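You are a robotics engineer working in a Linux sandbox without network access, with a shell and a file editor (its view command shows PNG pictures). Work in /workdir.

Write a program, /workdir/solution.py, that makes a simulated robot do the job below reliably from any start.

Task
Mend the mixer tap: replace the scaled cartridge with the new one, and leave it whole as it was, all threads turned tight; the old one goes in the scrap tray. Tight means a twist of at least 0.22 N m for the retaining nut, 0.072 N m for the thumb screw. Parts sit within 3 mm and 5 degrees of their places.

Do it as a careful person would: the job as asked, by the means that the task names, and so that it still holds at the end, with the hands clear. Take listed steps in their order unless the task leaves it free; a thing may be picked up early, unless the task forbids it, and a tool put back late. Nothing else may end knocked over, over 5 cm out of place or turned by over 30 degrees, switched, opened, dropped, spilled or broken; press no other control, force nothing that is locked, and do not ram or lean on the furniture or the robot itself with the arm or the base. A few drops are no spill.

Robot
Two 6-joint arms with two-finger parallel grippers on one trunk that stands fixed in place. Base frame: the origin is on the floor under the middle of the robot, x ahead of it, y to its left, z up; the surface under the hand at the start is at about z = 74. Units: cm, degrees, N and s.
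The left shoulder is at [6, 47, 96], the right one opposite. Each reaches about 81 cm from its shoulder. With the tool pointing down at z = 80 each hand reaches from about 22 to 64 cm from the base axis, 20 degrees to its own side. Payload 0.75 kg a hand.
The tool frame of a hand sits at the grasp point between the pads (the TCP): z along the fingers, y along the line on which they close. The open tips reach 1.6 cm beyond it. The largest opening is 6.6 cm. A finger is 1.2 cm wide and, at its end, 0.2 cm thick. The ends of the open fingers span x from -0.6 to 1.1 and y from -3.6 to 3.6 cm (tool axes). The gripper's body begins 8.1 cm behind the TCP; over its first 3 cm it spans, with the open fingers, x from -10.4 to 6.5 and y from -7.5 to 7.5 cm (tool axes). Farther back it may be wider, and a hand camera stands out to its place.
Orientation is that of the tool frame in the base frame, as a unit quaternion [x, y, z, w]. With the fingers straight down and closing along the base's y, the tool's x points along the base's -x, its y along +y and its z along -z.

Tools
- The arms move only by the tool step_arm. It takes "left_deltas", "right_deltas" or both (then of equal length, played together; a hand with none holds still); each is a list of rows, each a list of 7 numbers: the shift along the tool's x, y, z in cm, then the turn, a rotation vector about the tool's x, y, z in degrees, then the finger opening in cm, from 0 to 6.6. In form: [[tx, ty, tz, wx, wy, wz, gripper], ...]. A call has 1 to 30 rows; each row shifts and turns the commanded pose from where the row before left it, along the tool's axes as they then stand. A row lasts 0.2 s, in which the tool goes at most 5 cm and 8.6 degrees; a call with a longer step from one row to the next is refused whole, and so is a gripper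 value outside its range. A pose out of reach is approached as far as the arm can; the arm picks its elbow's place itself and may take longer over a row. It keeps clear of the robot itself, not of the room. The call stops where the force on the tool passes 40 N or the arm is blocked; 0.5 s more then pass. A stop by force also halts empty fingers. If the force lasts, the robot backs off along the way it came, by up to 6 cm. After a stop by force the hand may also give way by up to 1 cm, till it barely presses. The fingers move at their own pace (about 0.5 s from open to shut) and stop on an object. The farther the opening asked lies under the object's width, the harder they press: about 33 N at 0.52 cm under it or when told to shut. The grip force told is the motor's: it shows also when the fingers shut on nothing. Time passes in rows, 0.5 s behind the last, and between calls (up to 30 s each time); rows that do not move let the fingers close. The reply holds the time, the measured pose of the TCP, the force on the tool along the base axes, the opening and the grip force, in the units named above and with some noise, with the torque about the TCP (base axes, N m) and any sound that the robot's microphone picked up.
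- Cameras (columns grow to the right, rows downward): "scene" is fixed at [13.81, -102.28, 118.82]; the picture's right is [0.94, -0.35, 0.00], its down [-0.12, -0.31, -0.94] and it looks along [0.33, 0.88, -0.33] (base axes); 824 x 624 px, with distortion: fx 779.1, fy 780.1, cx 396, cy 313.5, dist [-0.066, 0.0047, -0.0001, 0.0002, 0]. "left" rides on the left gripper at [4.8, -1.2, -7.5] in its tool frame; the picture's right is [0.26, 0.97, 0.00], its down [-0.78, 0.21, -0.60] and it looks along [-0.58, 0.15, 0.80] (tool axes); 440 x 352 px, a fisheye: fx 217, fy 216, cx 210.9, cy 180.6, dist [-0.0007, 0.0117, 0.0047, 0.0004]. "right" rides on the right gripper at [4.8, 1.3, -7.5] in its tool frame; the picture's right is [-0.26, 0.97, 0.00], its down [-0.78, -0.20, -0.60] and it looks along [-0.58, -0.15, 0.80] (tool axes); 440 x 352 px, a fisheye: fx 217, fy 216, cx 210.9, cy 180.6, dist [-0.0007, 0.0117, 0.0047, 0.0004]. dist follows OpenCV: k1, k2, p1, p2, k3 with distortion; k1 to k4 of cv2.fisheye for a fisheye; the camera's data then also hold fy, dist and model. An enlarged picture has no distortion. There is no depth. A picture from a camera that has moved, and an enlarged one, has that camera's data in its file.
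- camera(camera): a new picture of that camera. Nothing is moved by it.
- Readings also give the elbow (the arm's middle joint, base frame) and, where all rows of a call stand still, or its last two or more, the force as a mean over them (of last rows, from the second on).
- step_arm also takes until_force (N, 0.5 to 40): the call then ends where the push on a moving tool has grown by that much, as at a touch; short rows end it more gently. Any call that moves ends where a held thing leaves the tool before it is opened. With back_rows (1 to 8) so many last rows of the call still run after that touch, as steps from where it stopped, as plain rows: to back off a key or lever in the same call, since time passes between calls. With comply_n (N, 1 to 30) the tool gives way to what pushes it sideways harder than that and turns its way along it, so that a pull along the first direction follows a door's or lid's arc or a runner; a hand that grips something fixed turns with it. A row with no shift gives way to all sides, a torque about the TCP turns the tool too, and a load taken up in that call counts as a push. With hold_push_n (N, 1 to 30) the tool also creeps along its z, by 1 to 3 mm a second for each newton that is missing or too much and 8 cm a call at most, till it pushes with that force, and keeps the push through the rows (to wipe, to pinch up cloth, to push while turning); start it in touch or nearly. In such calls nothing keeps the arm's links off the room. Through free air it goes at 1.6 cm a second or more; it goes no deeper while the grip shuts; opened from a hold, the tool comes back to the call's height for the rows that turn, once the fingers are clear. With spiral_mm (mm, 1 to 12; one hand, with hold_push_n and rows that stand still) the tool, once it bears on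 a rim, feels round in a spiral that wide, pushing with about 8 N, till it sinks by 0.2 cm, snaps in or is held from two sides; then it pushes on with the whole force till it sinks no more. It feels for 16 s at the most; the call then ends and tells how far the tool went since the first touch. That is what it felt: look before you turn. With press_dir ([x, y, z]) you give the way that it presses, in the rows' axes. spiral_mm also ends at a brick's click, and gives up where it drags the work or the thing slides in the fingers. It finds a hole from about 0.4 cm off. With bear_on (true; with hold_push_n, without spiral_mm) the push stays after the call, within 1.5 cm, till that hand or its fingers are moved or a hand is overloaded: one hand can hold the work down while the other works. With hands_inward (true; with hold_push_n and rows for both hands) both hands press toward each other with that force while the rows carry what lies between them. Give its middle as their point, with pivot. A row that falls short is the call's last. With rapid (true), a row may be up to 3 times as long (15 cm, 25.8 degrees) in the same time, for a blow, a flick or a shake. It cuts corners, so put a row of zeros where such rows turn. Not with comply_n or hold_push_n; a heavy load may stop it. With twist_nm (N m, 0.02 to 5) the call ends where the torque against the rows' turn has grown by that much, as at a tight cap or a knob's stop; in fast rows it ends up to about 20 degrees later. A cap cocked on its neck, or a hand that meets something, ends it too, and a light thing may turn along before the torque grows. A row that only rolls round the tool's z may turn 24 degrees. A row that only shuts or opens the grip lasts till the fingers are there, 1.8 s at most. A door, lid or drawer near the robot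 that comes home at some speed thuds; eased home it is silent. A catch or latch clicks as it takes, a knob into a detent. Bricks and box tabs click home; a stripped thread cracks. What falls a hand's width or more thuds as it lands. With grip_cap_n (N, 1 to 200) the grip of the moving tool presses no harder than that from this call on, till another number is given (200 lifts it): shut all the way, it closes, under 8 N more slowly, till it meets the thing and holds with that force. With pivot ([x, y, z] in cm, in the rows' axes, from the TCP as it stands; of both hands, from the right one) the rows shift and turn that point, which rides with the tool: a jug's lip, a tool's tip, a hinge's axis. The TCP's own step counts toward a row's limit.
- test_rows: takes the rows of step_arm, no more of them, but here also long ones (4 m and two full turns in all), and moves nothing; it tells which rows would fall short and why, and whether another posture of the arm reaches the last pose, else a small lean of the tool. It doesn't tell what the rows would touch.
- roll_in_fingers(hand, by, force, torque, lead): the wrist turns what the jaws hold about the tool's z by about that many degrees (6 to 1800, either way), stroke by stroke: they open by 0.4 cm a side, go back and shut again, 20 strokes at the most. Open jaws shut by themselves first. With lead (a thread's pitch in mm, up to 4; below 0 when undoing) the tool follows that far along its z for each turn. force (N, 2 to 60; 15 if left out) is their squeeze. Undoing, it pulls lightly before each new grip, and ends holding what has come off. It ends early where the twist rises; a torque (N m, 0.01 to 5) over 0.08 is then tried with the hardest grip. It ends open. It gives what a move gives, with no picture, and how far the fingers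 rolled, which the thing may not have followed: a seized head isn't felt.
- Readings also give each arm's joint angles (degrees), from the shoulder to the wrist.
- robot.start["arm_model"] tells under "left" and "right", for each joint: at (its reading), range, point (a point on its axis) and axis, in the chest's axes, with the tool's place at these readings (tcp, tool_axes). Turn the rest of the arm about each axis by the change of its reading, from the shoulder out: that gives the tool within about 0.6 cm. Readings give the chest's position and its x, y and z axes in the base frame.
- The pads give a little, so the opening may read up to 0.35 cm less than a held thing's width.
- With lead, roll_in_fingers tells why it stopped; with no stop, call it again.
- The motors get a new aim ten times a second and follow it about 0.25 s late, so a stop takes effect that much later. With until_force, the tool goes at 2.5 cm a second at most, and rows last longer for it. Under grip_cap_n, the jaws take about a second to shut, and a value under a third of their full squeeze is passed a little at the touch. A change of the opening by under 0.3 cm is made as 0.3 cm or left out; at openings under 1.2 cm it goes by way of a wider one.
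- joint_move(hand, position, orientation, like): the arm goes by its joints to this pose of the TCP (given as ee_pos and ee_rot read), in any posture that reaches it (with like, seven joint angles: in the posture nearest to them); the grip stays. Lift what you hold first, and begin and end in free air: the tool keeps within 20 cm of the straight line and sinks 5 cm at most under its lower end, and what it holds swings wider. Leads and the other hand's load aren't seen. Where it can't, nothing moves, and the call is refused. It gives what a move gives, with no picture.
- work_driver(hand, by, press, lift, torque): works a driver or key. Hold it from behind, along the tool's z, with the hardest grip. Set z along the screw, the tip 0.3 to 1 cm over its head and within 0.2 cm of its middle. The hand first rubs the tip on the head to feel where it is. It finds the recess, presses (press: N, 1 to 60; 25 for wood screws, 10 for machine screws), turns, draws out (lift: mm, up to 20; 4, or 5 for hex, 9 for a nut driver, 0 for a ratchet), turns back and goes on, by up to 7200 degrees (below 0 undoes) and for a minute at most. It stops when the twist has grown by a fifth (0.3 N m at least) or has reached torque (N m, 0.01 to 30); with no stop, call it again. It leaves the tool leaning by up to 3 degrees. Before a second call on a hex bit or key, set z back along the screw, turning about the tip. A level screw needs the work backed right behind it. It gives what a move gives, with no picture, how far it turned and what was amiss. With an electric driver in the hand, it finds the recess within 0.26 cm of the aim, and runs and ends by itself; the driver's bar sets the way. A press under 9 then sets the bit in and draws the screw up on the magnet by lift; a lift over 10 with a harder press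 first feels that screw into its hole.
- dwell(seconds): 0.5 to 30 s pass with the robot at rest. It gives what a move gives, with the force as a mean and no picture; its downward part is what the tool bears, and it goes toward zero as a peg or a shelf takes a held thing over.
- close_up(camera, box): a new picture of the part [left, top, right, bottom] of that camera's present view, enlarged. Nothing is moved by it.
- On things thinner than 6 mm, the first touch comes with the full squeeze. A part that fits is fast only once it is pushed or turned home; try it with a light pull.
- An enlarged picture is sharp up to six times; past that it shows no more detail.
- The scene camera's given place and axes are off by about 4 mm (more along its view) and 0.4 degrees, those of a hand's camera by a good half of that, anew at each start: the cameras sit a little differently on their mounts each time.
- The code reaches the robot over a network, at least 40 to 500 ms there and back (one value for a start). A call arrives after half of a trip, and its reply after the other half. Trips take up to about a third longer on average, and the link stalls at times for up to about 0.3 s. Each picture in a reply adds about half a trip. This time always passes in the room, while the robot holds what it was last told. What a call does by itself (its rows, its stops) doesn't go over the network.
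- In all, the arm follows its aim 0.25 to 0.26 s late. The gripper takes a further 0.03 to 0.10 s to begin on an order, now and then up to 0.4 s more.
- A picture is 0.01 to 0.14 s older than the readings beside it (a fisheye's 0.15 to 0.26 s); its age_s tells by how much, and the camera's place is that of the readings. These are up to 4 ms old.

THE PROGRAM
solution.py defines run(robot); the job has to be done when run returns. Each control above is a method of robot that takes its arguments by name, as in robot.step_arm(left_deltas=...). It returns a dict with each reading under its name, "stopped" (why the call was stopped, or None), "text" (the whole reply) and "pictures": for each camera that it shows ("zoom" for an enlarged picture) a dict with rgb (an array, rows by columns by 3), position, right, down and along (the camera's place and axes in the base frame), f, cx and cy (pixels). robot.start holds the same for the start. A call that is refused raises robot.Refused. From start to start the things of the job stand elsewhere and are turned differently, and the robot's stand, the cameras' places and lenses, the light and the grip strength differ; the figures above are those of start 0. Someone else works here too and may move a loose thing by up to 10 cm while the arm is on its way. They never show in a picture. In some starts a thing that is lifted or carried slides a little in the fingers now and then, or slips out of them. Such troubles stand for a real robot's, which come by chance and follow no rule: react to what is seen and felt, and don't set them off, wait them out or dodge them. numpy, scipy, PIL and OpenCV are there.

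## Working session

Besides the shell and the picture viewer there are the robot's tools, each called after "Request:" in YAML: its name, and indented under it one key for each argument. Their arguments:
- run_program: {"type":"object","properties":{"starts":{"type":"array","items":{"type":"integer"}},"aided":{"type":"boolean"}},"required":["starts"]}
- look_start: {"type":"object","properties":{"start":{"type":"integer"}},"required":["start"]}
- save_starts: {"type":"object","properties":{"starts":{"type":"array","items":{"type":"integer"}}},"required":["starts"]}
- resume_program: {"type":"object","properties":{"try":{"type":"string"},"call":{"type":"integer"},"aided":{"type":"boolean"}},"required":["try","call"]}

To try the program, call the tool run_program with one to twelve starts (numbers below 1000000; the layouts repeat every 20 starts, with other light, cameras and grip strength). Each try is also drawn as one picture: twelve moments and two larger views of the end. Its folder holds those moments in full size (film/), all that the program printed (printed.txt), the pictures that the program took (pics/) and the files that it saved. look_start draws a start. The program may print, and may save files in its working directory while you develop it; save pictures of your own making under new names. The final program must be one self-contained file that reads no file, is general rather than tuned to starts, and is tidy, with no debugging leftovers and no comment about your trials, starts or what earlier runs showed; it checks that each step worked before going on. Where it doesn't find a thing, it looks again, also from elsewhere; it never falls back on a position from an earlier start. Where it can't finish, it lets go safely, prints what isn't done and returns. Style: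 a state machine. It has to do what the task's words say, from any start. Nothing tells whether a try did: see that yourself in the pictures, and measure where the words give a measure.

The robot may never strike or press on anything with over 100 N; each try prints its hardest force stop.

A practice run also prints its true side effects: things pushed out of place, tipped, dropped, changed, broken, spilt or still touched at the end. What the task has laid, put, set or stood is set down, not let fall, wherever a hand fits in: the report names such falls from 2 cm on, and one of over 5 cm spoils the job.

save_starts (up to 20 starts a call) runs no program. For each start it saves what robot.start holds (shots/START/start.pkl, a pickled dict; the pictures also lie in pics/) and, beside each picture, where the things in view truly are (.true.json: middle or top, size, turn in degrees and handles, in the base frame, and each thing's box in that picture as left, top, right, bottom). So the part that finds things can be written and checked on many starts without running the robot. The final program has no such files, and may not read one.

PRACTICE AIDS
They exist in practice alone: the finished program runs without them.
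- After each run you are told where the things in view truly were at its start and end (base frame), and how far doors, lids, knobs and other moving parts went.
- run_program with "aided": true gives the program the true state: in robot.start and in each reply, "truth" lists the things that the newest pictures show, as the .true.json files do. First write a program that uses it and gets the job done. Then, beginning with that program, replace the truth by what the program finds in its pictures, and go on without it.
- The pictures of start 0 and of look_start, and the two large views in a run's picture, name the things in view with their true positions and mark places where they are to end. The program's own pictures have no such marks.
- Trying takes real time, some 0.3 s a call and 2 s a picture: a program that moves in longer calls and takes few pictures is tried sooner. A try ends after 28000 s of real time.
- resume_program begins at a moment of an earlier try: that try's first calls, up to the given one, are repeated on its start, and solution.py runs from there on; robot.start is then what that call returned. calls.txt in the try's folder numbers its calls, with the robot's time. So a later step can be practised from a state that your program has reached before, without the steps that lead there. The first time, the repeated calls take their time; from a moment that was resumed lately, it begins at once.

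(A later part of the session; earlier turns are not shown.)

```bash
cd /workdir && ls runs | tail -20; cat runs/020_start25/log.txt | cut -c1-220 | grep -v "^\[[0-9]* [0-9]*s\]    fit\|   truth" | sed -n 1,400p
```

```text
019_start14
019_start2
019_start3
019_start5
019_start6
019_start7
019_start8
019_start9
020_start2
020_start20
020_start23
020_start24
020_start25
020_start30
020_start32
020_start33
020_start34
020_start35
020_start36
020_start9
[0 0s] == STATE survey ['old', 'nut', 'dome', 'lever', 'screw', 'cover'] 10:40:36
[1 5s] find_tap
[3 10s] == STATE calibrate ['old', 'nut', 'dome', 'lever', 'screw', 'cover'] 10:41:01
[3 10s] calibrate
[16 44s] == STATE survey_trays ['old', 'nut', 'dome', 'lever', 'screw', 'cover'] 10:41:54
[16 44s] hunt left scrap 22 102.0
[19 54s] find_tray
[19 54s] hunt right tray 22 98
[22 59s] == STATE resume ['old', 'nut', 'dome', 'lever', 'screw', 'cover'] 10:42:54
[22 59s] == STATE take_off ['old', 'nut', 'dome', 'lever', 'screw', 'cover'] 10:42:54
[22 59s] approach right cover -84.64
[29 79s]   settle 1.6 0.07 -> [-0.02 -0.02 -0.07 -0.26 -0.34  0.2 ]
[30 80s]   close_on right cover -> p[41.81 -9.   93.39] F[4.3 4.6 3.7] Tz 0.02 q6 132.6 w 2.21 33.2  
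[31 81s]   ** right p[41.81 -9.01 93.42] F[ 6.9  7.  -1.3] Tz -0.01 q6 132.7 w 2.21 33.4  heard: pop
[34 85s]   creep 0.5 15 -> True p[41.75 -9.08 93.94] F[7.6 8.2 0.2] Tz 0.0 q6 132.6 w 2.21 33.2  
[36 86s]   lift right cover 1.6 -> [ 0.03 -0.    1.97] [ 0.01  0.01 -1.  ]
[36 86s] == STATE put_aside ['old', 'nut', 'dome', 'lever', 'screw'] 10:43:36
[39 92s] set_down right cover
[42 102s]   settle 1.97 0.25 -> [-0.19 -0.16  0.02 -0.22  0.17  0.08]
[48 108s]   creep -1.8 3 -> False p[ 35.79 -43.34  76.13] F[-4.3 -0.3  6.1] Tz 0.05 q6 102.9 w 2.21 33.2  
[51 112s] == STATE resume ['old', 'nut', 'dome', 'lever', 'screw'] 10:44:27
[51 112s] == STATE take_off ['old', 'nut', 'dome', 'lever', 'screw'] 10:44:28
[51 112s] approach right screw -107.22
[63 132s]   settle 1.6 0.07 -> [-0.01 -0.05 -0.13 -0.36  0.05 -0.4 ]
[64 133s]   close_on right screw -> p[41.85 -8.86 93.49] F[-4.4 -5.5 -0.1] Tz -0.03 q6 154.6 w 1.41 32.8  
[64 133s] unscrew right screw
[65 137s]   roll -316.58 -> p[41.85 -8.87 93.55] F[-4.7 -4.8  0.6] Tz 0.0 q6 -161.4 w 1.41 33.3  
[67 142s]   roll 323.69 -> p[41.76 -8.76 93.51] F[-0.4 -1.2  1.3] Tz 0.01 q6 161.5 w 3.01 0.0  
[68 143s]   settle 1.6 0.07 3 -> [ 0.06 -0.03 -0.02 -0.37  0.11  0.41]
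[69 144s]   close_on right screw 200 -> p[41.89 -8.79 93.42] F[-3.4 -3.8  1.9] Tz 0.05 q6 161.9 w 1.38 33.2  
[70 148s]   roll -323.9 -> p[41.93 -8.82 93.49] F[-3.8 -3.9  3.1] Tz -0.01 q6 -161.4 w 1.41 32.8  
[72 152s]   roll 324.22 -> p[41.96 -8.86 93.32] F[-6.9 -8.6 -1. ] Tz 0.05 q6 161.7 w 3.01 0.0  
[75 156s]   settle 1.6 0.07 3 -> [ 0.    0.01 -0.21 -0.43  0.21  0.26]
[76 157s]   close_on right screw 200 -> p[41.88 -8.84 93.75] F[7.  7.3 0.4] Tz 0.02 q6 162.1 w 1.38 33.3  
[77 161s]   roll -324.06 -> p[41.89 -8.83 93.84] F[ 5.   6.9 -0.8] Tz 0.04 q6 -161.4 w 1.41 33.3  
[79 165s]   roll 324.03 -> p[41.86 -8.66 94.14] F[-0.6 -1.1 -2.7] Tz -0.01 q6 161.9 w 3.01 0.0  
[82 169s]   settle 1.6 0.07 3 -> [-0.1  -0.07  0.22  0.18 -0.49 -0.1 ]
[83 170s]   close_on right screw 200 -> p[41.81 -8.92 93.37] F[ 1.  -0.4 -3.5] Tz 0.02 q6 161.6 w 1.38 33.3  
[84 174s]   roll -323.62 -> p[41.81 -8.9  93.42] F[5.1 5.9 0.3] Tz -0.06 q6 -161.8 w 1.38 32.9  
[86 179s]   roll 323.76 -> p[41.86 -8.74 93.53] F[ 4.5  4.6 -1.5] Tz 0.01 q6 161.3 w 3.1 0.1  
[89 182s]   settle 1.6 0.07 3 -> [ 0.1   0.04 -0.1   0.02  0.37  0.51]
[90 184s]   close_on right screw 200 -> p[41.9  -8.76 93.69] F[-1.5 -2.7  3.9] Tz 0.02 q6 161.6 w 1.38 33.1  
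[91 188s]   roll -323.62 -> p[42.   -8.82 93.73] F[1.7 2.8 8.3] Tz -0.04 q6 -161.5 w 1.38 33.2  
[93 192s]   roll 323.81 -> p[41.82 -9.01 93.33] F[-5.4 -4.2 -0.1] Tz -0.04 q6 161.6 w 3.1 0.1  
[95 195s]   settle 1.6 0.07 3 -> [-0.05 -0.09  0.01  0.11  0.02  0.16]
[96 196s]   close_on right screw 200 -> p[41.78 -8.93 93.68] F[1.9 1.1 0.3] Tz 0.0 q6 161.9 w 1.41 33.8  
[97 200s]   roll -323.88 -> p[41.79 -8.86 93.83] F[ 6.7  7.2 -0.9] Tz -0.01 q6 -161.4 w 1.41 32.4  
[101 204s]   creep 0.5 6 -> True p[41.7  -8.94 94.3 ] F[ 6.6  6.  -2.3] Tz 0.02 q6 -162.1 w 1.41 32.9  
[103 206s]   lift right screw 1.7 -> [0.04 0.   1.83] [ 0. -0. -1.]
[103 206s] == STATE put_aside ['old', 'nut', 'dome', 'lever'] 10:46:42
[103 206s] mount right screw holder 1.3 -90 0.0
[112 228s]   settle 2.79 0.04 -> [-0.    0.04  0.04  0.38 -0.04 -0.24]
[118 237s]   creep -1.05 5 2.79 -> True p[ 47.58 -42.54  77.61] F[-4.2 -1.4  2.7] Tz 0.0 q6 97.2 w 1.38 32.7  
[122 278s]   creep -0.62 5 -> False p[ 47.85 -42.45  77.53] F[-2.3 -1.8 -0.1] Tz 0.03 q6 97.4 w 1.41 33.0  
[125 282s] == STATE resume ['old', 'nut', 'dome', 'lever'] 11:36:36
[125 282s] == STATE take_off ['old', 'nut', 'dome', 'lever'] 11:36:36
[125 282s] approach right lever -84.17
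[132 302s]   settle 1.6 0.07 -> [ 0.03 -0.02  0.11 -0.17 -0.31  0.12]
[133 305s]   close_on right lever -> p[41.76 -8.63 91.18] F[-2.9 -2.4  0.2] Tz 0.02 q6 133.5 w 4.0 33.1  
[136 311s]   creep 0.5 15 -> True p[41.79 -8.6  91.63] F[ 6.4  7.  -3.2] Tz 0.02 q6 133.5 w 4.0 32.8  
[138 314s]   lift right lever 2.5 -> [-0.08 -0.    1.98] [-0.01  0.01 -1.  ]
[138 314s] == STATE put_aside ['old', 'nut', 'dome'] 11:37:21
[141 322s] set_down right lever
[145 339s]   settle 1.97 0.25 -> [ 0.03  0.22  0.04 -0.28  0.22 -0.1 ]
[149 346s]   creep -1.8 3 -> False p[ 42.51 -50.23  76.36] F[-6.   0.9  2.6] Tz -0.03 q6 86.1 w 4.0 32.9  
[152 351s] == STATE resume ['old', 'nut', 'dome'] 11:38:21
[152 351s] == STATE take_off ['old', 'nut', 'dome'] 11:38:21
[152 351s] approach right dome -84.25
[161 377s]   settle 1.6 0.07 -> [-0.   -0.08 -0.01 -0.01 -0.26 -0.37]
[162 380s]   ** right p[41.94 -8.69 88.83] F[ 6.3  7.9 -0.2] Tz 0.01 q6 132.2 w 5.09 32.5  heard: pop
[162 380s]   close_on right dome -> p[41.94 -8.69 88.83] F[ 6.3  7.9 -0.2] Tz 0.01 q6 132.2 w 5.09 32.5  heard: pop
[167 390s]   creep 0.5 15 -> True p[41.81 -8.79 89.57] F[ 8.9  9.  -1.3] Tz 0.02 q6 132.2 w 5.09 33.1  
[169 393s]   lift right dome 2.4 -> [-0.06  0.01  1.99] [ 0.01 -0.   -1.  ]
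[169 393s] == STATE put_aside ['old', 'nut'] 11:39:19
[172 400s] set_down right dome
[175 417s]   settle 1.99 0.25 -> [ 0.05 -0.05 -0.25 -0.15  0.19  0.38]
[180 427s]   creep -1.8 3 -> False p[ 33.92 -55.    76.52] F[-5.5  1.8  3.7] Tz -0.07 q6 75.1 w 5.09 33.0  
[183 432s] == STATE resume ['old', 'nut'] 11:40:22
[183 432s] == STATE take_off ['old', 'nut'] 11:40:22
[183 432s] approach right nut -107.15
[188 450s]   settle 1.6 0.07 -> [-0.06 -0.01  0.13 -0.11  0.14 -0.26]
[189 453s]   close_on right nut -> p[41.78 -8.85 88.22] F[-3.4 -4.   1.6] Tz 0.03 q6 155.0 w 4.54 32.8  
[189 453s] unscrew right nut
[190 458s]   roll -317.01 -> p[41.79 -8.83 88.38] F[ 0.  -0.9  8.8] Tz -0.05 q6 -161.2 w 4.54 33.1  
[192 464s]   roll 323.89 -> p[41.5  -8.83 87.93] F[-5.5 -6.5  0.8] Tz 0.0 q6 161.9 w 6.14 0.1  
[194 468s]   settle 1.6 0.07 3 -> [ 0.06  0.03 -0.03 -0.01  0.23  0.35]
[195 471s]   close_on right nut 200 -> p[41.82 -8.77 88.66] F[9.5 9.3 0.7] Tz 0.06 q6 161.9 w 4.64 32.5  
[196 476s]   roll -323.86 -> p[41.85 -8.81 88.77] F[ 6.3  6.8 -0.3] Tz -0.06 q6 -161.1 w 4.64 33.0  
[198 482s]   roll 323.62 -> p[41.75 -8.9  88.85] F[-0.7 -1.1 -2.9] Tz -0.02 q6 161.3 w 6.24 0.1  
[200 486s]   settle 1.6 0.07 3 -> [ 0.05 -0.03  0.13 -0.07  0.33  0.16]
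[201 488s]   close_on right nut 200 -> p[41.81 -8.76 88.62] F[-0.9 -1.1  3.7] Tz -0.06 q6 161.7 w 4.61 32.9  
[202 493s]   roll -323.72 -> p[41.83 -8.78 88.73] F[-0.3 -1.7  7.1] Tz -0.04 q6 -161.2 w 4.61 33.3  
[204 500s]   roll 323.55 -> p[41.74 -8.74 88.37] F[-1.6 -1.4  1.3] Tz 0.02 q6 161.3 w 6.21 0.1  
[206 504s]   settle 1.6 0.07 3 -> [-0.05 -0.01  0.14 -0.07  0.33  0.41]
[207 506s]   close_on right nut 200 -> p[41.76 -8.87 88.86] F[8.6 9.3 0.2] Tz -0.03 q6 161.7 w 4.58 33.5  
[208 510s]   roll -323.69 -> p[41.7  -8.87 88.96] F[ 3.8  4.8 -1.3] Tz 0.0 q6 -161.4 w 4.58 32.5  
[211 517s]   creep 0.5 6 -> True p[41.62 -8.95 89.5 ] F[ 7.7  9.3 -2. ] Tz 0.02 q6 -161.8 w 4.58 32.7  
[213 520s]   lift right nut 2.1 -> [0.12 0.   1.91] [-0.    0.01 -1.  ]
[213 520s] == STATE put_aside ['old'] 11:42:27
[217 536s] set_down right nut
[220 551s]   settle 1.91 0.25 -> [-0.11 -0.13 -0.17 -0.06  0.02 -0.48]
[225 561s]   creep -1.8 3 -> False p[ 31.61 -48.73  76.33] F[-5.2  0.4  4.3] Tz 0.0 q6 87.6 w 4.58 33.2  
[228 566s] == STATE resume ['old'] 11:43:39
[228 566s] == STATE take_off ['old'] 11:43:39
[228 566s] approach right old -84.28
[234 587s]   settle 1.6 0.07 -> [-0.02 -0.05  0.12  0.13 -0.22 -0.24]
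[235 589s]   close_on right old -> p[41.69 -8.88 91.04] F[ 3.4  3.5 -0.3] Tz -0.01 q6 132.4 w 0.93 33.1  
[239 597s]   creep 0.5 15 -> True p[41.62 -8.9  91.63] F[ 6.3  7.8 -2.1] Tz 0.02 q6 132.3 w 0.93 33.4  
[241 601s]   lift right old 3.7 -> [0.03 0.08 6.62] [-0.01 -0.01 -1.  ]
[241 601s] == STATE hand_over [] 11:44:20
[241 601s] set_down right old
[244 617s]   settle 6.62 0.25 -> [-0.17 -0.   -0.33 -0.38  0.04  0.06]
[250 629s]   creep -1.8 3 -> False p[27.72  1.94 80.56] F[-3.4 -7.1  2. ] Tz 0.04 q6 126.0 w 0.93 33.8  
[253 634s] == STATE take_over [] 11:45:08
[256 648s] approach left old -64.3
[266 683s]   settle 1.6 0.07 -> [ 0.1  -0.04 -0.01 -0.12 -0.22 -0.16]
[267 685s]   close_on left old -> p[28.09  1.82 80.76] F[ 0.8 -3.5  0.1] Tz -0.02 q6 4.2 w 0.93 32.8  
[270 691s]   creep 0.5 15 -> True p[28.07  1.89 81.35] F[ 5.  -8.3 -4.1] Tz 0.0 q6 4.3 w 0.93 32.3  
[272 693s]   lift left old 1.2 -> [-0.02  0.08  6.74] [-0.01 -0.01 -1.  ]
[272 693s] == STATE scrap [] 11:46:23
[275 700s] set_down left old
[278 714s]   settle 6.73 0.25 -> [ 0.1   0.1  -0.24 -0.23  0.37  0.55]
[284 726s]   creep -1.8 3 -> False p[35.64 15.08 81.09] F[-2.8  2.5  2.3] Tz -0.01 q6 -1.2 w 0.93 32.5  
[288 738s] == STATE fetch [] 11:47:15
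[288 738s] approach right new -9.79
[293 760s]   settle 1.6 0.07 -> [-0.07 -0.05  0.08 -0.18  0.08  0.41]
[294 762s]   close_on right new -> p[ 44.32 -59.16  81.06] F[ 2.9 -0.9 -0.8] Tz 0.01 q6 -4.7 w 0.93 32.7  
[296 766s]   creep 0.5 15 -> True p[ 44.37 -59.23  81.57] F[ 5.7 -1.6 -5.5] Tz 0.0 q6 -4.8 w 0.93 32.6  
[298 768s]   lift right new 1.2 -> [0.08 0.04 6.64] [ 0.   -0.01 -1.  ]
[298 768s] == STATE fit [] 11:47:52
[298 768s] mount right new tap 10.4 -84.35 0.0
[306 791s]   settle 6.63 0.04 -> [-0.02  0.02 -0.01  0.09 -0.34 -0.26]
[313 804s]   creep -1.11 5 6.63 -> False p[42.23 -9.   93.83] F[-8.4 -8.7 -1.7] Tz 0.0 q6 132.2 w 0.93 32.9  
[318 814s]   settle 6.63 0.04 -> [ 0.04 -0.02 -0.08 -0.18  0.05  0.3 ]
[322 822s]   creep -0.96 5 6.63 -> True p[42.13 -9.1  93.21] F[-7.9 -8.7 -2.5] Tz -0.01 q6 132.7 w 0.93 32.6  
[330 839s]   creep -1.12 5 -> False p[42.17 -9.05 91.01] F[-7.4 -7.6  3.4] Tz 0.0 q6 132.8 w 0.93 33.2  
[330 839s] == STATE fasten ['new'] 11:49:25
[334 846s] == STATE resume ['new'] 11:49:35
[334 846s] == STATE fetch ['new'] 11:49:35
[334 846s] approach right nut -90
[339 862s]   settle 1.6 0.07 -> [-0.04 -0.03  0.05  0.32 -0.19  0.31]
[340 865s]   close_on right nut -> p[ 31.63 -48.8   76.22] F[-0.8  0.2  0.9] Tz 0.06 q6 88.8 w 4.54 32.9  
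[342 869s]   creep 0.5 15 -> True p[ 31.83 -48.85  76.73] F[ 5.1 -1.9 -6.4] Tz -0.01 q6 88.7 w 4.54 32.6  
[344 871s]   lift right nut 1.2 -> [0.02 0.02 1.82] [-0.01 -0.   -1.  ]
[344 871s] == STATE fit ['new'] 11:50:05
[344 871s] mount right nut tap 12.5 46.5 0.6
[352 895s]   settle 1.6 0.12 4 -> [-0.01 -0.   -0.03  0.13  0.    0.01]
[359 911s]   settle 1.85 0.04 -> [-0.04 -0.04  0.06 -0.28  0.62 -0.1 ]
[365 923s]   creep -1.04 5 1.85 -> True p[42.04 -9.12 88.93] F[-8.5 -8.2 -1.4] Tz 0.0 q6 1.3 w 4.54 32.6  
[370 933s]   creep -0.47 5 -> False p[42.02 -9.11 88.78] F[-9.9 -8.7  4.9] Tz 0.01 q6 1.2 w 4.54 33.4  
[370 933s] == STATE fasten ['new', 'nut'] 11:51:32
[370 933s] screw_in right nut
[372 939s]   roll 160.78 -> p[42.03 -9.06 88.63] F[-1.6 -2.2  7.6] Tz 0.05 q6 161.5 w 4.54 33.2  
[374 945s]   roll -324.02 -> p[42.17 -9.07 88.02] F[2.1 2.3 0. ] Tz 0.0 q6 -161.3 w 6.14 0.1  
[376 949s]   settle 1.6 0.07 3 -> [-0.01  0.01  0.14 -0.16 -0.12 -0.23]
[377 952s]   close_on right nut 8 -> p[42.   -9.08 88.82] F[-3.4 -3.6 -0.2] Tz 0.01 q6 -161.6 w 4.67 9.6  
[379 961s]   roll 323.56 -> p[42.02 -9.07 88.73] F[-2.2 -2.5  0.2] Tz 0.08 q6 161.4 w 4.67 9.1  
[381 967s]   roll -323.82 -> p[42.15 -8.86 88.79] F[5.  4.8 1.1] Tz -0.03 q6 -161.5 w 6.18 0.2  
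[384 973s]   settle 1.6 0.07 3 -> [ 0.06  0.05 -0.24 -0.1   0.12 -0.11]
[385 976s]   close_on right nut 8 -> p[42.08 -9.06 89.  ] F[-5.9 -5.2  0.3] Tz -0.01 q6 -161.7 w 4.7 9.5  
[387 984s]   roll 323.67 -> p[42.02 -9.04 88.89] F[-8.8 -9.3 -0.1] Tz 0.02 q6 161.4 w 4.7 9.8  
[389 990s]   roll -323.8 -> p[42.17 -8.82 88.94] F[-0.1 -0.1 -0.1] Tz 0.02 q6 -161.4 w 6.18 0.0  
[392 996s]   settle 1.6 0.07 3 -> [ 0.29 -0.03 -0.32 -0.02  0.27 -0.47]
[393 999s]   close_on right nut 8 -> p[42.26 -8.97 88.99] F[-2.  -1.5  0.1] Tz -0.02 q6 -161.9 w 4.61 7.0  
[395 1004s]   ** right p[ 42.95 -10.26  88.91] F[-2.8 -3.3 -0.2] Tz 0.01 q6 -74.9 w 4.29 2.2 stopped in row 5 (right hand): the torque grew by the amount asked; the commanded pose is now the measured one 
[395 1004s]   roll 323.88 -> p[ 42.95 -10.26  88.91] F[-2.8 -3.3 -0.2] Tz 0.01 q6 -74.9 w 4.29 2.2 stopped in row 5 (right hand): the torque grew by the amount asked; the commanded pose is now the measured one 
[395 1004s] tighten right nut
[398 1010s]   settle 1.6 0.15 3 -> [ 0.15 -0.12  0.28 -0.35 -0.07 -0.17]
[399 1011s]   roll -0.53 -> p[42.16 -9.17 88.14] F[ 7.8  9.6 -1.2] Tz 0.05 q6 -74.4 w 6.24 0.0  
[401 1015s]   settle 1.6 0.07 3 -> [-0.   -0.02  0.05  0.01 -0.13 -0.51]
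[402 1018s]   close_on right nut 200 -> p[42.01 -9.1  88.41] F[ 9.4 11.2  0. ] Tz 0.04 q6 -74.6 w 4.61 33.2  
[403 1020s]   probe p[41.99 -9.11 88.41] F[ 0.9  2.  -3.6] Tz 0.04 q6 -72.4 w 4.61 32.9  
[404 1022s]   probe p[42.   -9.11 88.41] F[ 2.9  2.  -3.9] Tz 0.02 q6 -69.7 w 4.61 32.9  
[405 1024s]   probe p[41.99 -9.11 88.41] F[ 4.3  3.3 -3.5] Tz 0.03 q6 -67.4 w 4.61 32.6  
[406 1026s]   probe p[42.   -9.11 88.41] F[ 3.4  3.7 -2.8] Tz 0.04 q6 -64.9 w 4.61 32.9  
[407 1028s]   probe p[42.   -9.11 88.41] F[ 3.5  2.9 -3.2] Tz 0.05 q6 -62.3 w 4.61 32.9  
[408 1031s]   probe p[42.   -9.11 88.41] F[ 2.5  2.1 -3.9] Tz 0.05 q6 -60.0 w 4.61 33.1  
[409 1033s]   probe p[42.   -9.11 88.41] F[ 2.3  2.5 -3.7] Tz 0.05 q6 -57.4 w 4.61 33.4  
[410 1035s]   probe p[41.99 -9.11 88.41] F[ 2.8  2.5 -3.7] Tz 0.03 q6 -55.0 w 4.61 32.9  
[411 1037s]   probe p[42.   -9.11 88.41] F[ 1.9  2.1 -3.4] Tz 0.04 q6 -52.4 w 4.61 33.0  
[412 1039s]   probe p[41.99 -9.12 88.41] F[-1.7 -2.4 -8.2] Tz 0.03 q6 -49.6 w 4.61 33.1  
[414 1044s]   roll -112.56 -> p[41.95 -9.11 88.5 ] F[ 7.1  7.9 -0.7] Tz 0.01 q6 -161.6 w 6.21 0.1  
[414 1044s]   settle 1.6 0.07 3 -> [-0.05 -0.01  0.02  0.36 -0.22  0.  ]
[415 1047s]   close_on right nut 8 -> p[41.9  -9.18 88.42] F[ 6.2  6.7 -0.6] Tz 0.0 q6 -161.9 w 4.67 8.4  
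[417 1054s]   ** right p[41.79 -9.06 88.46] F[-3.6 -3.   0.2] Tz -0.08 q6 60.3 w 4.7 9.2 stopped in row 11 (right hand): the torque grew by the amount asked; the commanded pose is now the measured one 
[417 1054s]   roll 323.87 -> p[41.79 -9.06 88.46] F[-3.6 -3.   0.2] Tz -0.08 q6 60.3 w 4.7 9.2 stopped in row 11 (right hand): the torque grew by the amount asked; the commanded pose is now the measured one 
[417 1054s] tighten right nut
[419 1057s]   roll 1.06 -> p[41.85 -9.1  88.46] F[ 0.1 -1.  -0.3] Tz 0.03 q6 60.1 w 6.18 0.1  
[422 1063s]   settle 1.6 0.07 3 -> [-0.08 -0.03 -0.13 -0.51  0.29  0.47]
[423 1066s]   close_on right nut 200 -> p[42.08 -9.14 88.65] F[9.1 9.5 0. ] Tz 0.03 q6 60.2 w 4.64 32.6  
[424 1068s]   probe p[42.07 -9.14 88.66] F[ 1.1  1.9 -5.1] Tz 0.12 q6 61.9 w 4.64 33.0  
[425 1070s]   probe p[42.07 -9.15 88.66] F[ 1.3  1.  -4.1] Tz 0.15 q6 64.4 w 4.64 32.6  
[426 1072s]   probe p[42.08 -9.14 88.65] F[ 9.8 10.3  0.3] Tz 0.22 q6 66.6 w 4.64 33.4  
[427 1074s]   probe p[42.06 -9.15 88.66] F[ 1.8  1.7 -3.9] Tz 0.22 q6 68.5 w 4.64 33.0  
[428 1077s]   probe p[41.98 -9.12 88.7 ] F[ 2.1  1.7 -2.7] Tz 0.2 q6 71.1 w 4.64 32.6  
[429 1079s]   probe p[41.9  -9.06 88.71] F[ 5.5  5.8 -1.3] Tz 0.05 q6 74.8 w 4.58 31.1  
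[430 1081s]   probe p[41.91 -9.06 88.72] F[5.  4.8 0.5] Tz 0.28 q6 76.0 w 4.58 31.3  
[431 1083s]   probe p[41.94 -9.07 88.72] F[5.6 4.9 0.5] Tz 0.34 q6 78.2 w 4.58 30.9  
[432 1085s]   probe p[41.92 -9.07 88.73] F[9.1 9.7 0.5] Tz 0.4 q6 80.2 w 4.58 31.2  
[433 1088s]   probe p[41.88 -9.05 88.74] F[2.4 3.9 0.6] Tz 0.43 q6 82.6 w 4.58 31.1  
[434 1090s]   probe p[41.84 -9.02 88.76] F[-1.8 -1.8 -5.1] Tz 0.48 q6 84.9 w 4.58 31.1  
[438 1097s] == STATE resume ['new', 'nut'] 11:55:13
[438 1097s] == STATE fetch ['new', 'nut'] 11:55:13
[438 1097s] approach right dome -90
[444 1116s]   settle 1.6 0.07 -> [-0.03 -0.02  0.1   0.24  0.17 -0.13]
[445 1118s]   close_on right dome -> p[ 33.68 -55.17  76.18] F[ 0.3 -0.1  6.1] Tz -0.05 q6 76.0 w 5.09 32.3  
[448 1124s]   creep 0.5 15 -> True p[ 33.62 -55.24  76.79] F[ 3.9 -1.6 -3.7] Tz -0.03 q6 75.3 w 5.09 32.6  
[450 1127s]   lift right dome 1.2 -> [0.   0.   1.79] [ 0.01 -0.   -1.  ]
[450 1127s] == STATE fit ['new', 'nut'] 11:55:51
[450 1127s] mount right dome tap 12.4 -84.34 0.15
[458 1149s]   settle 1.6 0.12 4 -> [ 0.08  0.07  0.08  0.22 -0.   -0.14]
[468 1170s]   settle 1.79 0.04 -> [ 0.06 -0.08 -0.27 -0.48  0.25  0.35]
[476 1187s]   creep -1.37 5 1.79 -> True p[42.09 -9.14 89.02] F[-4.8 -5.9 -0.6] Tz 0.0 q6 132.3 w 5.09 33.2  
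[484 1202s]   creep -1.16 5 -> False p[42.08 -9.05 88.3 ] F[-7.3 -7.4  5. ] Tz 0.02 q6 132.3 w 5.09 33.6  
[484 1202s] == STATE fasten ['new', 'nut', 'dome'] 11:57:50
[488 1211s]   settle 1.6 0.08 -> [ 0.01 -0.05 -0.14 -0.28 -0.22 -0.22]
[492 1219s]   creep -1.6 4 1.6 -> False p[42.06 -9.39 90.8 ] F[4.  4.3 6.8] Tz 0.01 q6 132.5 w 3.1 0.8  
[493 1223s]   press 12 -> p[42.03 -9.58 91.  ] F[ 1.8  2.  -1. ] Tz 0.0 q6 132.5 w 3.1 0.0  
[494 1227s]   ** right p[42.15 -9.55 90.82] F[ 7.8  7.2 -0.9] Tz 0.0 q6 132.4 w 3.1 0.0  heard: snap
[494 1227s]   press 20 -> p[42.15 -9.55 90.82] F[ 7.8  7.2 -0.9] Tz 0.0 q6 132.4 w 3.1 0.0  heard: snap
[497 1231s] == STATE resume ['new', 'nut', 'dome'] 11:58:30
[497 1231s] == STATE fetch ['new', 'nut', 'dome'] 11:58:30
[497 1231s] approach right lever -88.94
[499 1239s] !! SETBACK the lever is not where it was | truth {'mixer body': ([42.7, -7.4, 80.7], -175.0, 0), 'new cartridge': ([42.9, -9.3, 87.7], -175.0, 0), 'mixer lever': ([36.6, -55.6, 75.9], -158.0, 0), 'dome shroud
[499 1239s] == STATE recover ['new', 'nut', 'dome'] 11:58:39
[504 1251s]   creep 0.6 10 -> True p[ 42.26 -49.74  80.23] F[ 4.6 -0.3 -4.2] Tz 0.05 q6 84.1 w 6.59 0.1  
[506 1256s] == STATE resume ['new', 'nut', 'dome'] 11:58:54
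[506 1256s] == STATE retrieve ['new', 'nut', 'dome'] 11:58:54
[507 1258s] find_tray
[507 1258s] hunt right tray 22 98
[510 1264s] == STATE resume ['new', 'nut', 'dome'] 11:59:13
[510 1264s] == STATE fetch ['new', 'nut', 'dome'] 11:59:14
[510 1264s] approach right lever -65.25
[514 1285s]   settle 1.6 0.07 -> [ 0.01 -0.02  0.01  0.48  0.31 -0.72]
[515 1288s]   close_on right lever -> p[ 37.39 -58.92  76.39] F[-0.2  0.3  3.3] Tz 0.03 q6 49.9 w 4.0 32.8  
[518 1294s]   creep 0.5 15 -> True p[ 37.29 -59.01  76.85] F[ 4.1 -1.5 -7.6] Tz -0.02 q6 50.0 w 4.0 32.7  
[520 1296s]   lift right lever 1.2 -> [0.03 0.03 2.02] [-0.01 -0.02 -1.  ]
[520 1296s] == STATE fit ['new', 'nut', 'dome'] 11:59:44
[520 1296s] mount right lever tap 15.2 -84.21 0.0
[535 1333s]   settle 2.13 0.04 -> [ 0.02 -0.04  0.29  0.26 -0.17  0.45]
[539 1341s]   creep -0.81 5 2.13 -> True p[42.11 -8.96 92.34] F[-9.1 -7.9 -2.5] Tz -0.01 q6 133.4 w 4.0 33.7  
[549 1360s]   creep -1.23 5 -> False p[42.09 -8.98 91.25] F[-10.6 -10.3  -1.1] Tz 0.0 q6 133.2 w 4.0 32.6  
[549 1360s] == STATE fasten ['new', 'nut', 'dome', 'lever'] 12:01:20
[553 1367s] == STATE resume ['new', 'nut', 'dome', 'lever'] 12:01:31
[553 1367s] == STATE fetch ['new', 'nut', 'dome', 'lever'] 12:01:31
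[553 1367s] approach right screw -90
[565 1397s]   settle 1.6 0.07 -> [-0.04  0.12 -0.08 -0.24 -0.13 -0.12]
[566 1399s]   close_on right screw -> p[ 48.06 -42.66  77.68] F[-0.6 -0.4 -0.2] Tz -0.04 q6 97.8 w 1.41 33.2  
[570 1407s]   creep 0.5 15 -> True p[ 47.97 -42.67  78.17] F[ 5.8 -0.1 -5.3] Tz -0.01 q6 97.9 w 1.38 32.4  
[572 1410s]   lift right screw 1.8 -> [0.03 0.01 1.95] [-0.  0. -1.]
[572 1410s] == STATE fit ['new', 'nut', 'dome', 'lever'] 12:02:18
[572 1410s] mount right screw tap 17.5 46.51 0.35
[584 1441s]   settle 2.92 0.04 -> [-0.02  0.05 -0.04 -0.14  0.01  0.18]
[594 1461s]   creep -1.09 5 2.92 -> False p[42.08 -9.04 93.78] F[-11.7 -12.6   2.2] Tz 0.0 q6 1.7 w 1.38 32.6  
[594 1461s] == STATE fasten ['new', 'nut', 'dome', 'lever', 'screw'] 12:03:32
[594 1461s] screw_in right screw
[596 1466s]   roll 160.31 -> p[42.06 -9.06 93.69] F[-7.4 -8.4  6.7] Tz 0.02 q6 161.5 w 1.41 32.9  
[598 1473s]   roll -323.99 -> p[42.42 -8.68 93.51] F[2.2 2.6 2. ] Tz 0.03 q6 -161.4 w 3.01 0.0  
[600 1477s]   settle 1.6 0.07 3 -> [-0.06 -0.05  0.05 -0.16  0.33 -0.36]
[601 1479s]   close_on right screw 16 -> p[41.95 -9.13 93.64] F[ 2.1  2.2 -0.9] Tz 0.02 q6 -161.2 w 1.47 13.8  
[603 1486s]   roll 323.19 -> p[42.02 -9.11 93.64] F[ 4.9  4.9 -0.5] Tz 0.04 q6 161.4 w 1.47 13.9  
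[605 1492s]   roll -323.75 -> p[41.95 -9.24 93.55] F[6.  6.2 0.7] Tz 0.01 q6 -161.3 w 3.07 0.0  
[607 1496s]   settle 1.6 0.07 3 -> [-0.07  0.02  0.06 -0.09  0.11 -0.22]
[608 1498s]   close_on right screw 16 -> p[41.99 -9.09 93.59] F[-5.8 -6.7  0.2] Tz 0.0 q6 -161.3 w 1.44 16.7  
[610 1505s]   roll 323.25 -> p[42.05 -9.08 93.47] F[-3.6 -3.5  5.1] Tz 0.01 q6 161.6 w 1.44 17.1  
[612 1511s]   roll -324.15 -> p[42.13 -9.01 93.16] F[4.7 4.9 1.1] Tz 0.02 q6 -161.9 w 3.04 0.2  
[614 1515s]   settle 1.6 0.07 3 -> [ 0.04  0.07 -0.13 -0.35 -0.21 -0.11]
[615 1518s]   close_on right screw 16 -> p[42.19 -8.99 93.91] F[ 9.4 10.3 -0.5] Tz 0.01 q6 -161.9 w 1.47 15.7  
[617 1525s]   roll 323.87 -> p[42.07 -8.95 93.87] F[-3.3 -2.9 -4. ] Tz 0.0 q6 161.4 w 1.47 16.5  
[619 1531s]   roll -323.93 -> p[42.14 -8.87 94.13] F[6.9 9.9 1.8] Tz -0.01 q6 -161.6 w 3.07 0.0  
[622 1537s]   settle 1.6 0.07 3 -> [ 0.09  0.    0.04  0.17 -0.31 -0.7 ]
[623 1540s]   close_on right screw 16 -> p[42.13 -9.02 93.48] F[ 7.4  6.6 -0.2] Tz 0.01 q6 -162.6 w 1.47 15.8  
[625 1547s]   roll 324.63 -> p[42.09 -9.   93.42] F[7.8 7.6 1.4] Tz 0.02 q6 161.5 w 1.47 15.7  
[627 1554s]   roll -323.99 -> p[41.99 -9.06 93.37] F[6.6 6.9 1.8] Tz 0.0 q6 -161.4 w 3.04 0.0  
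[627 1554s]   settle 1.6 0.07 3 -> [-0.05 -0.01  0.05  0.34 -0.13  0.  ]
[628 1556s]   close_on right screw 16 -> p[42.03 -9.08 93.31] F[0.9 0.4 0.2] Tz -0.03 q6 -161.7 w 1.47 15.8  
[630 1560s]   ** right p[42.02 -9.07 93.31] F[3.  4.  1.5] Tz 0.02 q6 -153.6 w 1.47 15.9 stopped in row 2 (right hand): the torque grew by the amount asked; the commanded pose is now the measured one 
[630 1560s]   roll 323.72 -> p[42.02 -9.07 93.31] F[3.  4.  1.5] Tz 0.02 q6 -153.6 w 1.47 15.9 stopped in row 2 (right hand): the torque grew by the amount asked; the commanded pose is now the measured one 
[630 1560s] tighten right screw
[632 1563s]   roll 1.31 -> p[41.95 -9.13 93.27] F[-3.  -2.7 -0.6] Tz 0.02 q6 -154.0 w 3.04 0.0  
[635 1569s]   settle 1.6 0.07 3 -> [-0.14  0.07  0.36  0.2  -0.56  0.11]
[636 1572s]   close_on right screw 200 -> p[41.89 -9.13 93.02] F[ 3.5  3.6 -0.7] Tz 0.0 q6 -153.5 w 1.41 33.5  
[637 1574s]   probe p[41.88 -9.13 93.02] F[5.3 6.2 0. ] Tz 0.02 q6 -150.1 w 1.41 33.2  
[638 1576s]   probe p[41.87 -9.12 93.02] F[ 4.5  4.7 -0.8] Tz 0.06 q6 -145.9 w 1.41 33.4  
[639 1578s]   probe p[41.86 -9.11 93.02] F[-1.2 -0.6 -2.7] Tz 0.1 q6 -142.1 w 1.41 33.7  
[640 1580s]   probe p[41.85 -9.1  93.02] F[ 5.9  6.1 -0.3] Tz 0.1 q6 -138.4 w 1.41 33.4  
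[641 1582s]   probe p[41.83 -9.1  93.02] F[5.2 5.3 0.9] Tz 0.13 q6 -134.1 w 1.41 33.2  
[642 1584s]   probe p[41.82 -9.09 93.01] F[ 4.1  5.3 -0.2] Tz 0.12 q6 -130.3 w 1.41 32.7  
[643 1586s]   probe p[41.79 -9.07 93.01] F[4.6 4.6 0.7] Tz 0.13 q6 -126.4 w 1.41 32.6  
[644 1589s]   probe p[41.76 -9.07 93.02] F[ 5.1  4.9 -0.2] Tz 0.13 q6 -122.4 w 1.41 33.1  
[645 1591s]   probe p[41.72 -9.04 93.02] F[4.8 4.4 0.5] Tz 0.11 q6 -118.2 w 1.41 33.1  
[646 1593s]   probe p[41.65 -8.99 93.01] F[-2.8 -1.7 -3.7] Tz 0.09 q6 -114.4 w 1.41 33.3  
[647 1595s]   probe p[41.62 -8.95 93.02] F[ 0.2  0.7 -1.6] Tz 0.14 q6 -110.4 w 1.41 33.6  
[648 1597s]   probe p[41.6  -8.9  93.03] F[-1.  -0.1 -4.2] Tz 0.13 q6 -106.4 w 1.41 32.8  
[649 1599s]   probe p[41.58 -8.86 93.03] F[ 0.1  0.7 -2.7] Tz 0.17 q6 -102.5 w 1.41 33.1  
[650 1602s]   probe p[41.58 -8.82 93.04] F[ 2.5  5.1 -1.5] Tz 0.17 q6 -98.6 w 1.41 33.4  
[650 1602s] strip test
[651 1604s]   probe p[41.56 -8.77 93.03] F[4.4 6.2 1.2] Tz 0.15 q6 -94.5 w 1.41 32.7  
[652 1606s]   probe p[41.56 -8.72 93.04] F[6.6 9.2 0.6] Tz 0.15 q6 -90.8 w 1.41 33.1  
[653 1608s]   probe p[41.56 -8.66 93.03] F[ 7.6  9.1 -0.8] Tz 0.22 q6 -86.9 w 1.41 33.1  
[654 1610s]   probe p[41.84 -8.95 93.06] F[ 9.1 10.9 -0.7] Tz 0.12 q6 -82.6 w 1.41 33.2  
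[655 1612s]   probe p[41.91 -9.03 93.06] F[ 2.8  1.8 -2.7] Tz 0.15 q6 -78.4 w 1.41 33.0  
[656 1614s]   probe p[42.02 -9.1  93.09] F[ 2.9  1.4 -2.2] Tz 0.14 q6 -74.8 w 1.41 32.4  
[657 1617s]   probe p[42.12 -9.17 93.08] F[ 3.9  2.3 -2. ] Tz 0.13 q6 -70.7 w 1.41 32.9  
[658 1619s]   probe p[42.16 -9.17 93.09] F[9.1 7.9 0.6] Tz 0.2 q6 -67.1 w 1.41 33.4  
[659 1621s]   probe p[42.18 -9.17 93.12] F[8.8 7.7 1. ] Tz 0.18 q6 -63.2 w 1.41 32.8  
[660 1623s]   probe p[42.26 -9.2  93.13] F[9.2 8.4 0. ] Tz 0.26 q6 -59.2 w 1.38 33.0  
[661 1625s]   probe p[42.3  -9.24 93.14] F[7.8 5.4 0. ] Tz 0.15 q6 -54.9 w 1.41 33.4  
[662 1627s]   probe p[42.33 -9.25 93.14] F[7.9 6.9 0. ] Tz 0.15 q6 -50.4 w 1.41 33.3  
[663 1630s]   probe p[42.37 -9.29 93.14] F[ 9.6  6.3 -0.2] Tz 0.15 q6 -46.8 w 1.41 33.3  
[664 1632s]   probe p[42.44 -9.36 93.13] F[10.5  8.2 -0.4] Tz 0.16 q6 -42.9 w 1.41 33.1  
[671 1642s] == END 12:08:20
```

```bash
cd /workdir && ls runs/020_start25 | grep -v "pkl\|jpg\|\.bin" ; grep -l "crack" runs/*/calls_log.txt runs/*/log.txt 2>/dev/null; cat runs/020_start25/printed.txt | tail; grep -n "SETBACK" runs/020_start34/log.txt | cut -c1-300; sed -n 1,200p runs/020_start34/log.txt | cut -c1-200 | grep -v "   fit\|   truth" | tail -42
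```

```text
calls.txt
calls_log.txt
film
film.png
log.txt
pics
printed.txt
solution.py
fetch: the lever is not where it was
dev time limit
end 671 ['new', 'nut', 'dome', 'lever', 'screw']
125:[82 171s] !! SETBACK the fingers shut to 0.0 cm, which is not the screw | truth {'mixer body': ([33.5, 2.2, 80.7], -136.0, 0), 'new cartridge': ([46.2, -38.6, 77.7], -101.0, 0), 'mixer lever': ([32.5, 3.2, 90.6], -136.0, 1), 'dome shroud': ([34.8, 0.8, 87.8], -136.0, 0), 'screw cover': ([36.6, -
[1 5s] find_tap
[3 10s] == STATE calibrate ['old', 'nut', 'dome', 'lever', 'screw', 'cover'] 10:43:09
[3 10s] calibrate
[16 44s] == STATE survey_trays ['old', 'nut', 'dome', 'lever', 'screw', 'cover'] 10:44:04
[16 44s] hunt left scrap 22 102.0
[19 53s] find_tray
[19 53s] hunt right tray 22 98
[22 57s] == STATE resume ['old', 'nut', 'dome', 'lever', 'screw', 'cover'] 10:44:50
[22 57s] == STATE take_off ['old', 'nut', 'dome', 'lever', 'screw', 'cover'] 10:44:51
[22 57s] approach right cover -46.1
[29 77s]   settle 1.6 0.07 -> [ 0.07 -0.01  0.05  0.25  0.04  0.15]
[30 78s]   close_on right cover -> p[35.4   0.46 93.33] F[ 7.6 10.3  0.5] Tz 0.02 q6 106.0 w 2.2 33.0  
[31 79s]   ** right p[35.37  0.47 93.34] F[ 3.3  5.1 -0.3] Tz -0.02 q6 106.0 w 2.2 32.6  heard: pop
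[33 82s]   creep 0.5 15 -> True p[35.3   0.51 93.87] F[ 7.4 13.   0. ] Tz -0.02 q6 106.3 w 2.2 32.8  
[35 83s]   lift right cover 1.6 -> [-0.13  0.    1.87] [ 0.02 -0.   -1.  ]
[35 83s] == STATE put_aside ['old', 'nut', 'dome', 'lever', 'screw'] 10:45:27
[38 88s] set_down right cover
[41 96s]   settle 1.88 0.25 -> [ 0.01  0.06 -0.15  0.07  0.01  0.2 ]
[47 103s]   creep -1.8 3 -> False p[ 37.15 -22.6   76.14] F[-4.3 -3.1  4.8] Tz -0.04 q6 127.9 w 2.2 33.1  
[50 107s] == STATE resume ['old', 'nut', 'dome', 'lever', 'screw'] 10:46:08
[50 107s] == STATE take_off ['old', 'nut', 'dome', 'lever', 'screw'] 10:46:08
[50 107s] approach right screw -95.67
[55 117s]   settle 1.6 0.07 -> [-0.01  0.04  0.1  -0.14 -0.21 -0.13]
[56 118s]   close_on right screw -> p[35.36  0.62 93.28] F[ 9.3 14.3  1. ] Tz 0.03 q6 155.4 w 1.4 32.7  
[56 118s] unscrew right screw
[57 122s]   roll -317.4 -> p[35.32  0.62 93.38] F[-0.1 -0.8 -3.6] Tz -0.02 q6 -161.8 w 1.4 32.6  
[59 126s]   roll 324.01 -> p[35.36  0.61 93.79] F[ 6.6 11.8  2.5] Tz 0.0 q6 161.6 w 3.02 0.0  
[60 127s]   settle 1.6 0.07 3 -> [ 0.05  0.05 -0.03 -0.57  0.56  0.24]
[61 128s]   close_on right screw 200 -> p[35.33  0.68 93.43] F[-2.1 -1.6  0.9] Tz 0.0 q6 161.9 w 1.4 32.8  
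[62 132s]   roll -323.93 -> p[35.35  0.68 93.49] F[ -6.8 -11.9   0.2] Tz -0.01 q6 -161.8 w 1.4 33.3  
[64 138s]   roll 323.93 -> p[35.36  0.73 93.2 ] F[ 0.2 -0.7 -0.3] Tz -0.01 q6 161.3 w 3.02 0.1  
[66 140s]   settle 1.6 0.07 3 -> [ 0.01  0.02  0.07 -0.36  0.13  0.49]
[67 141s]   close_on right screw 200 -> p[35.35  0.77 93.54] F[ 5.6  8.9 -0.6] Tz -0.03 q6 161.9 w 1.4 32.9  
[68 145s]   roll -323.87 -> p[35.42  0.72 93.6 ] F[ 5.8 11.   0. ] Tz -0.03 q6 -161.6 w 1.4 33.1  
[70 150s]   roll 323.86 -> p[35.39  0.72 93.89] F[-0.9 -1.9 -3.1] Tz 0.03 q6 161.3 w 3.02 0.0  
[73 153s]   settle 1.6 0.07 3 -> [-0.06  0.02  0.08  0.11 -0.07  0.59]
[74 154s]   close_on right screw 200 -> p[35.34  0.61 93.47] F[ -7.4 -10.5   0.4] Tz 0.0 q6 161.7 w 1.4 33.1  
[75 158s]   roll -323.72 -> p[35.33  0.62 93.51] F[ 2.9  5.7 11.5] Tz 0.0 q6 -161.8 w 1.4 32.9  
[77 163s]   roll 323.99 -> p[35.31  0.62 93.23] F[-5.3 -8.9 -1.6] Tz 0.0 q6 161.6 w 3.02 0.1  
[80 168s]   settle 1.6 0.07 3 -> [ 0.13  0.21 -0.74  0.11  0.82  0.58]
[82 171s] !! SETBACK the fingers shut to 0.0 cm, which is not the screw | truth {'mixer body': ([33.5, 2.2, 80.7], -136.0, 0), 'new cartridge': ([46.2, -38.6, 77.7], -101.0, 0), 'mixer lever': ([32.5,
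[82 171s] == STATE recover ['old', 'nut', 'dome', 'lever', 'screw'] 10:48:03
```

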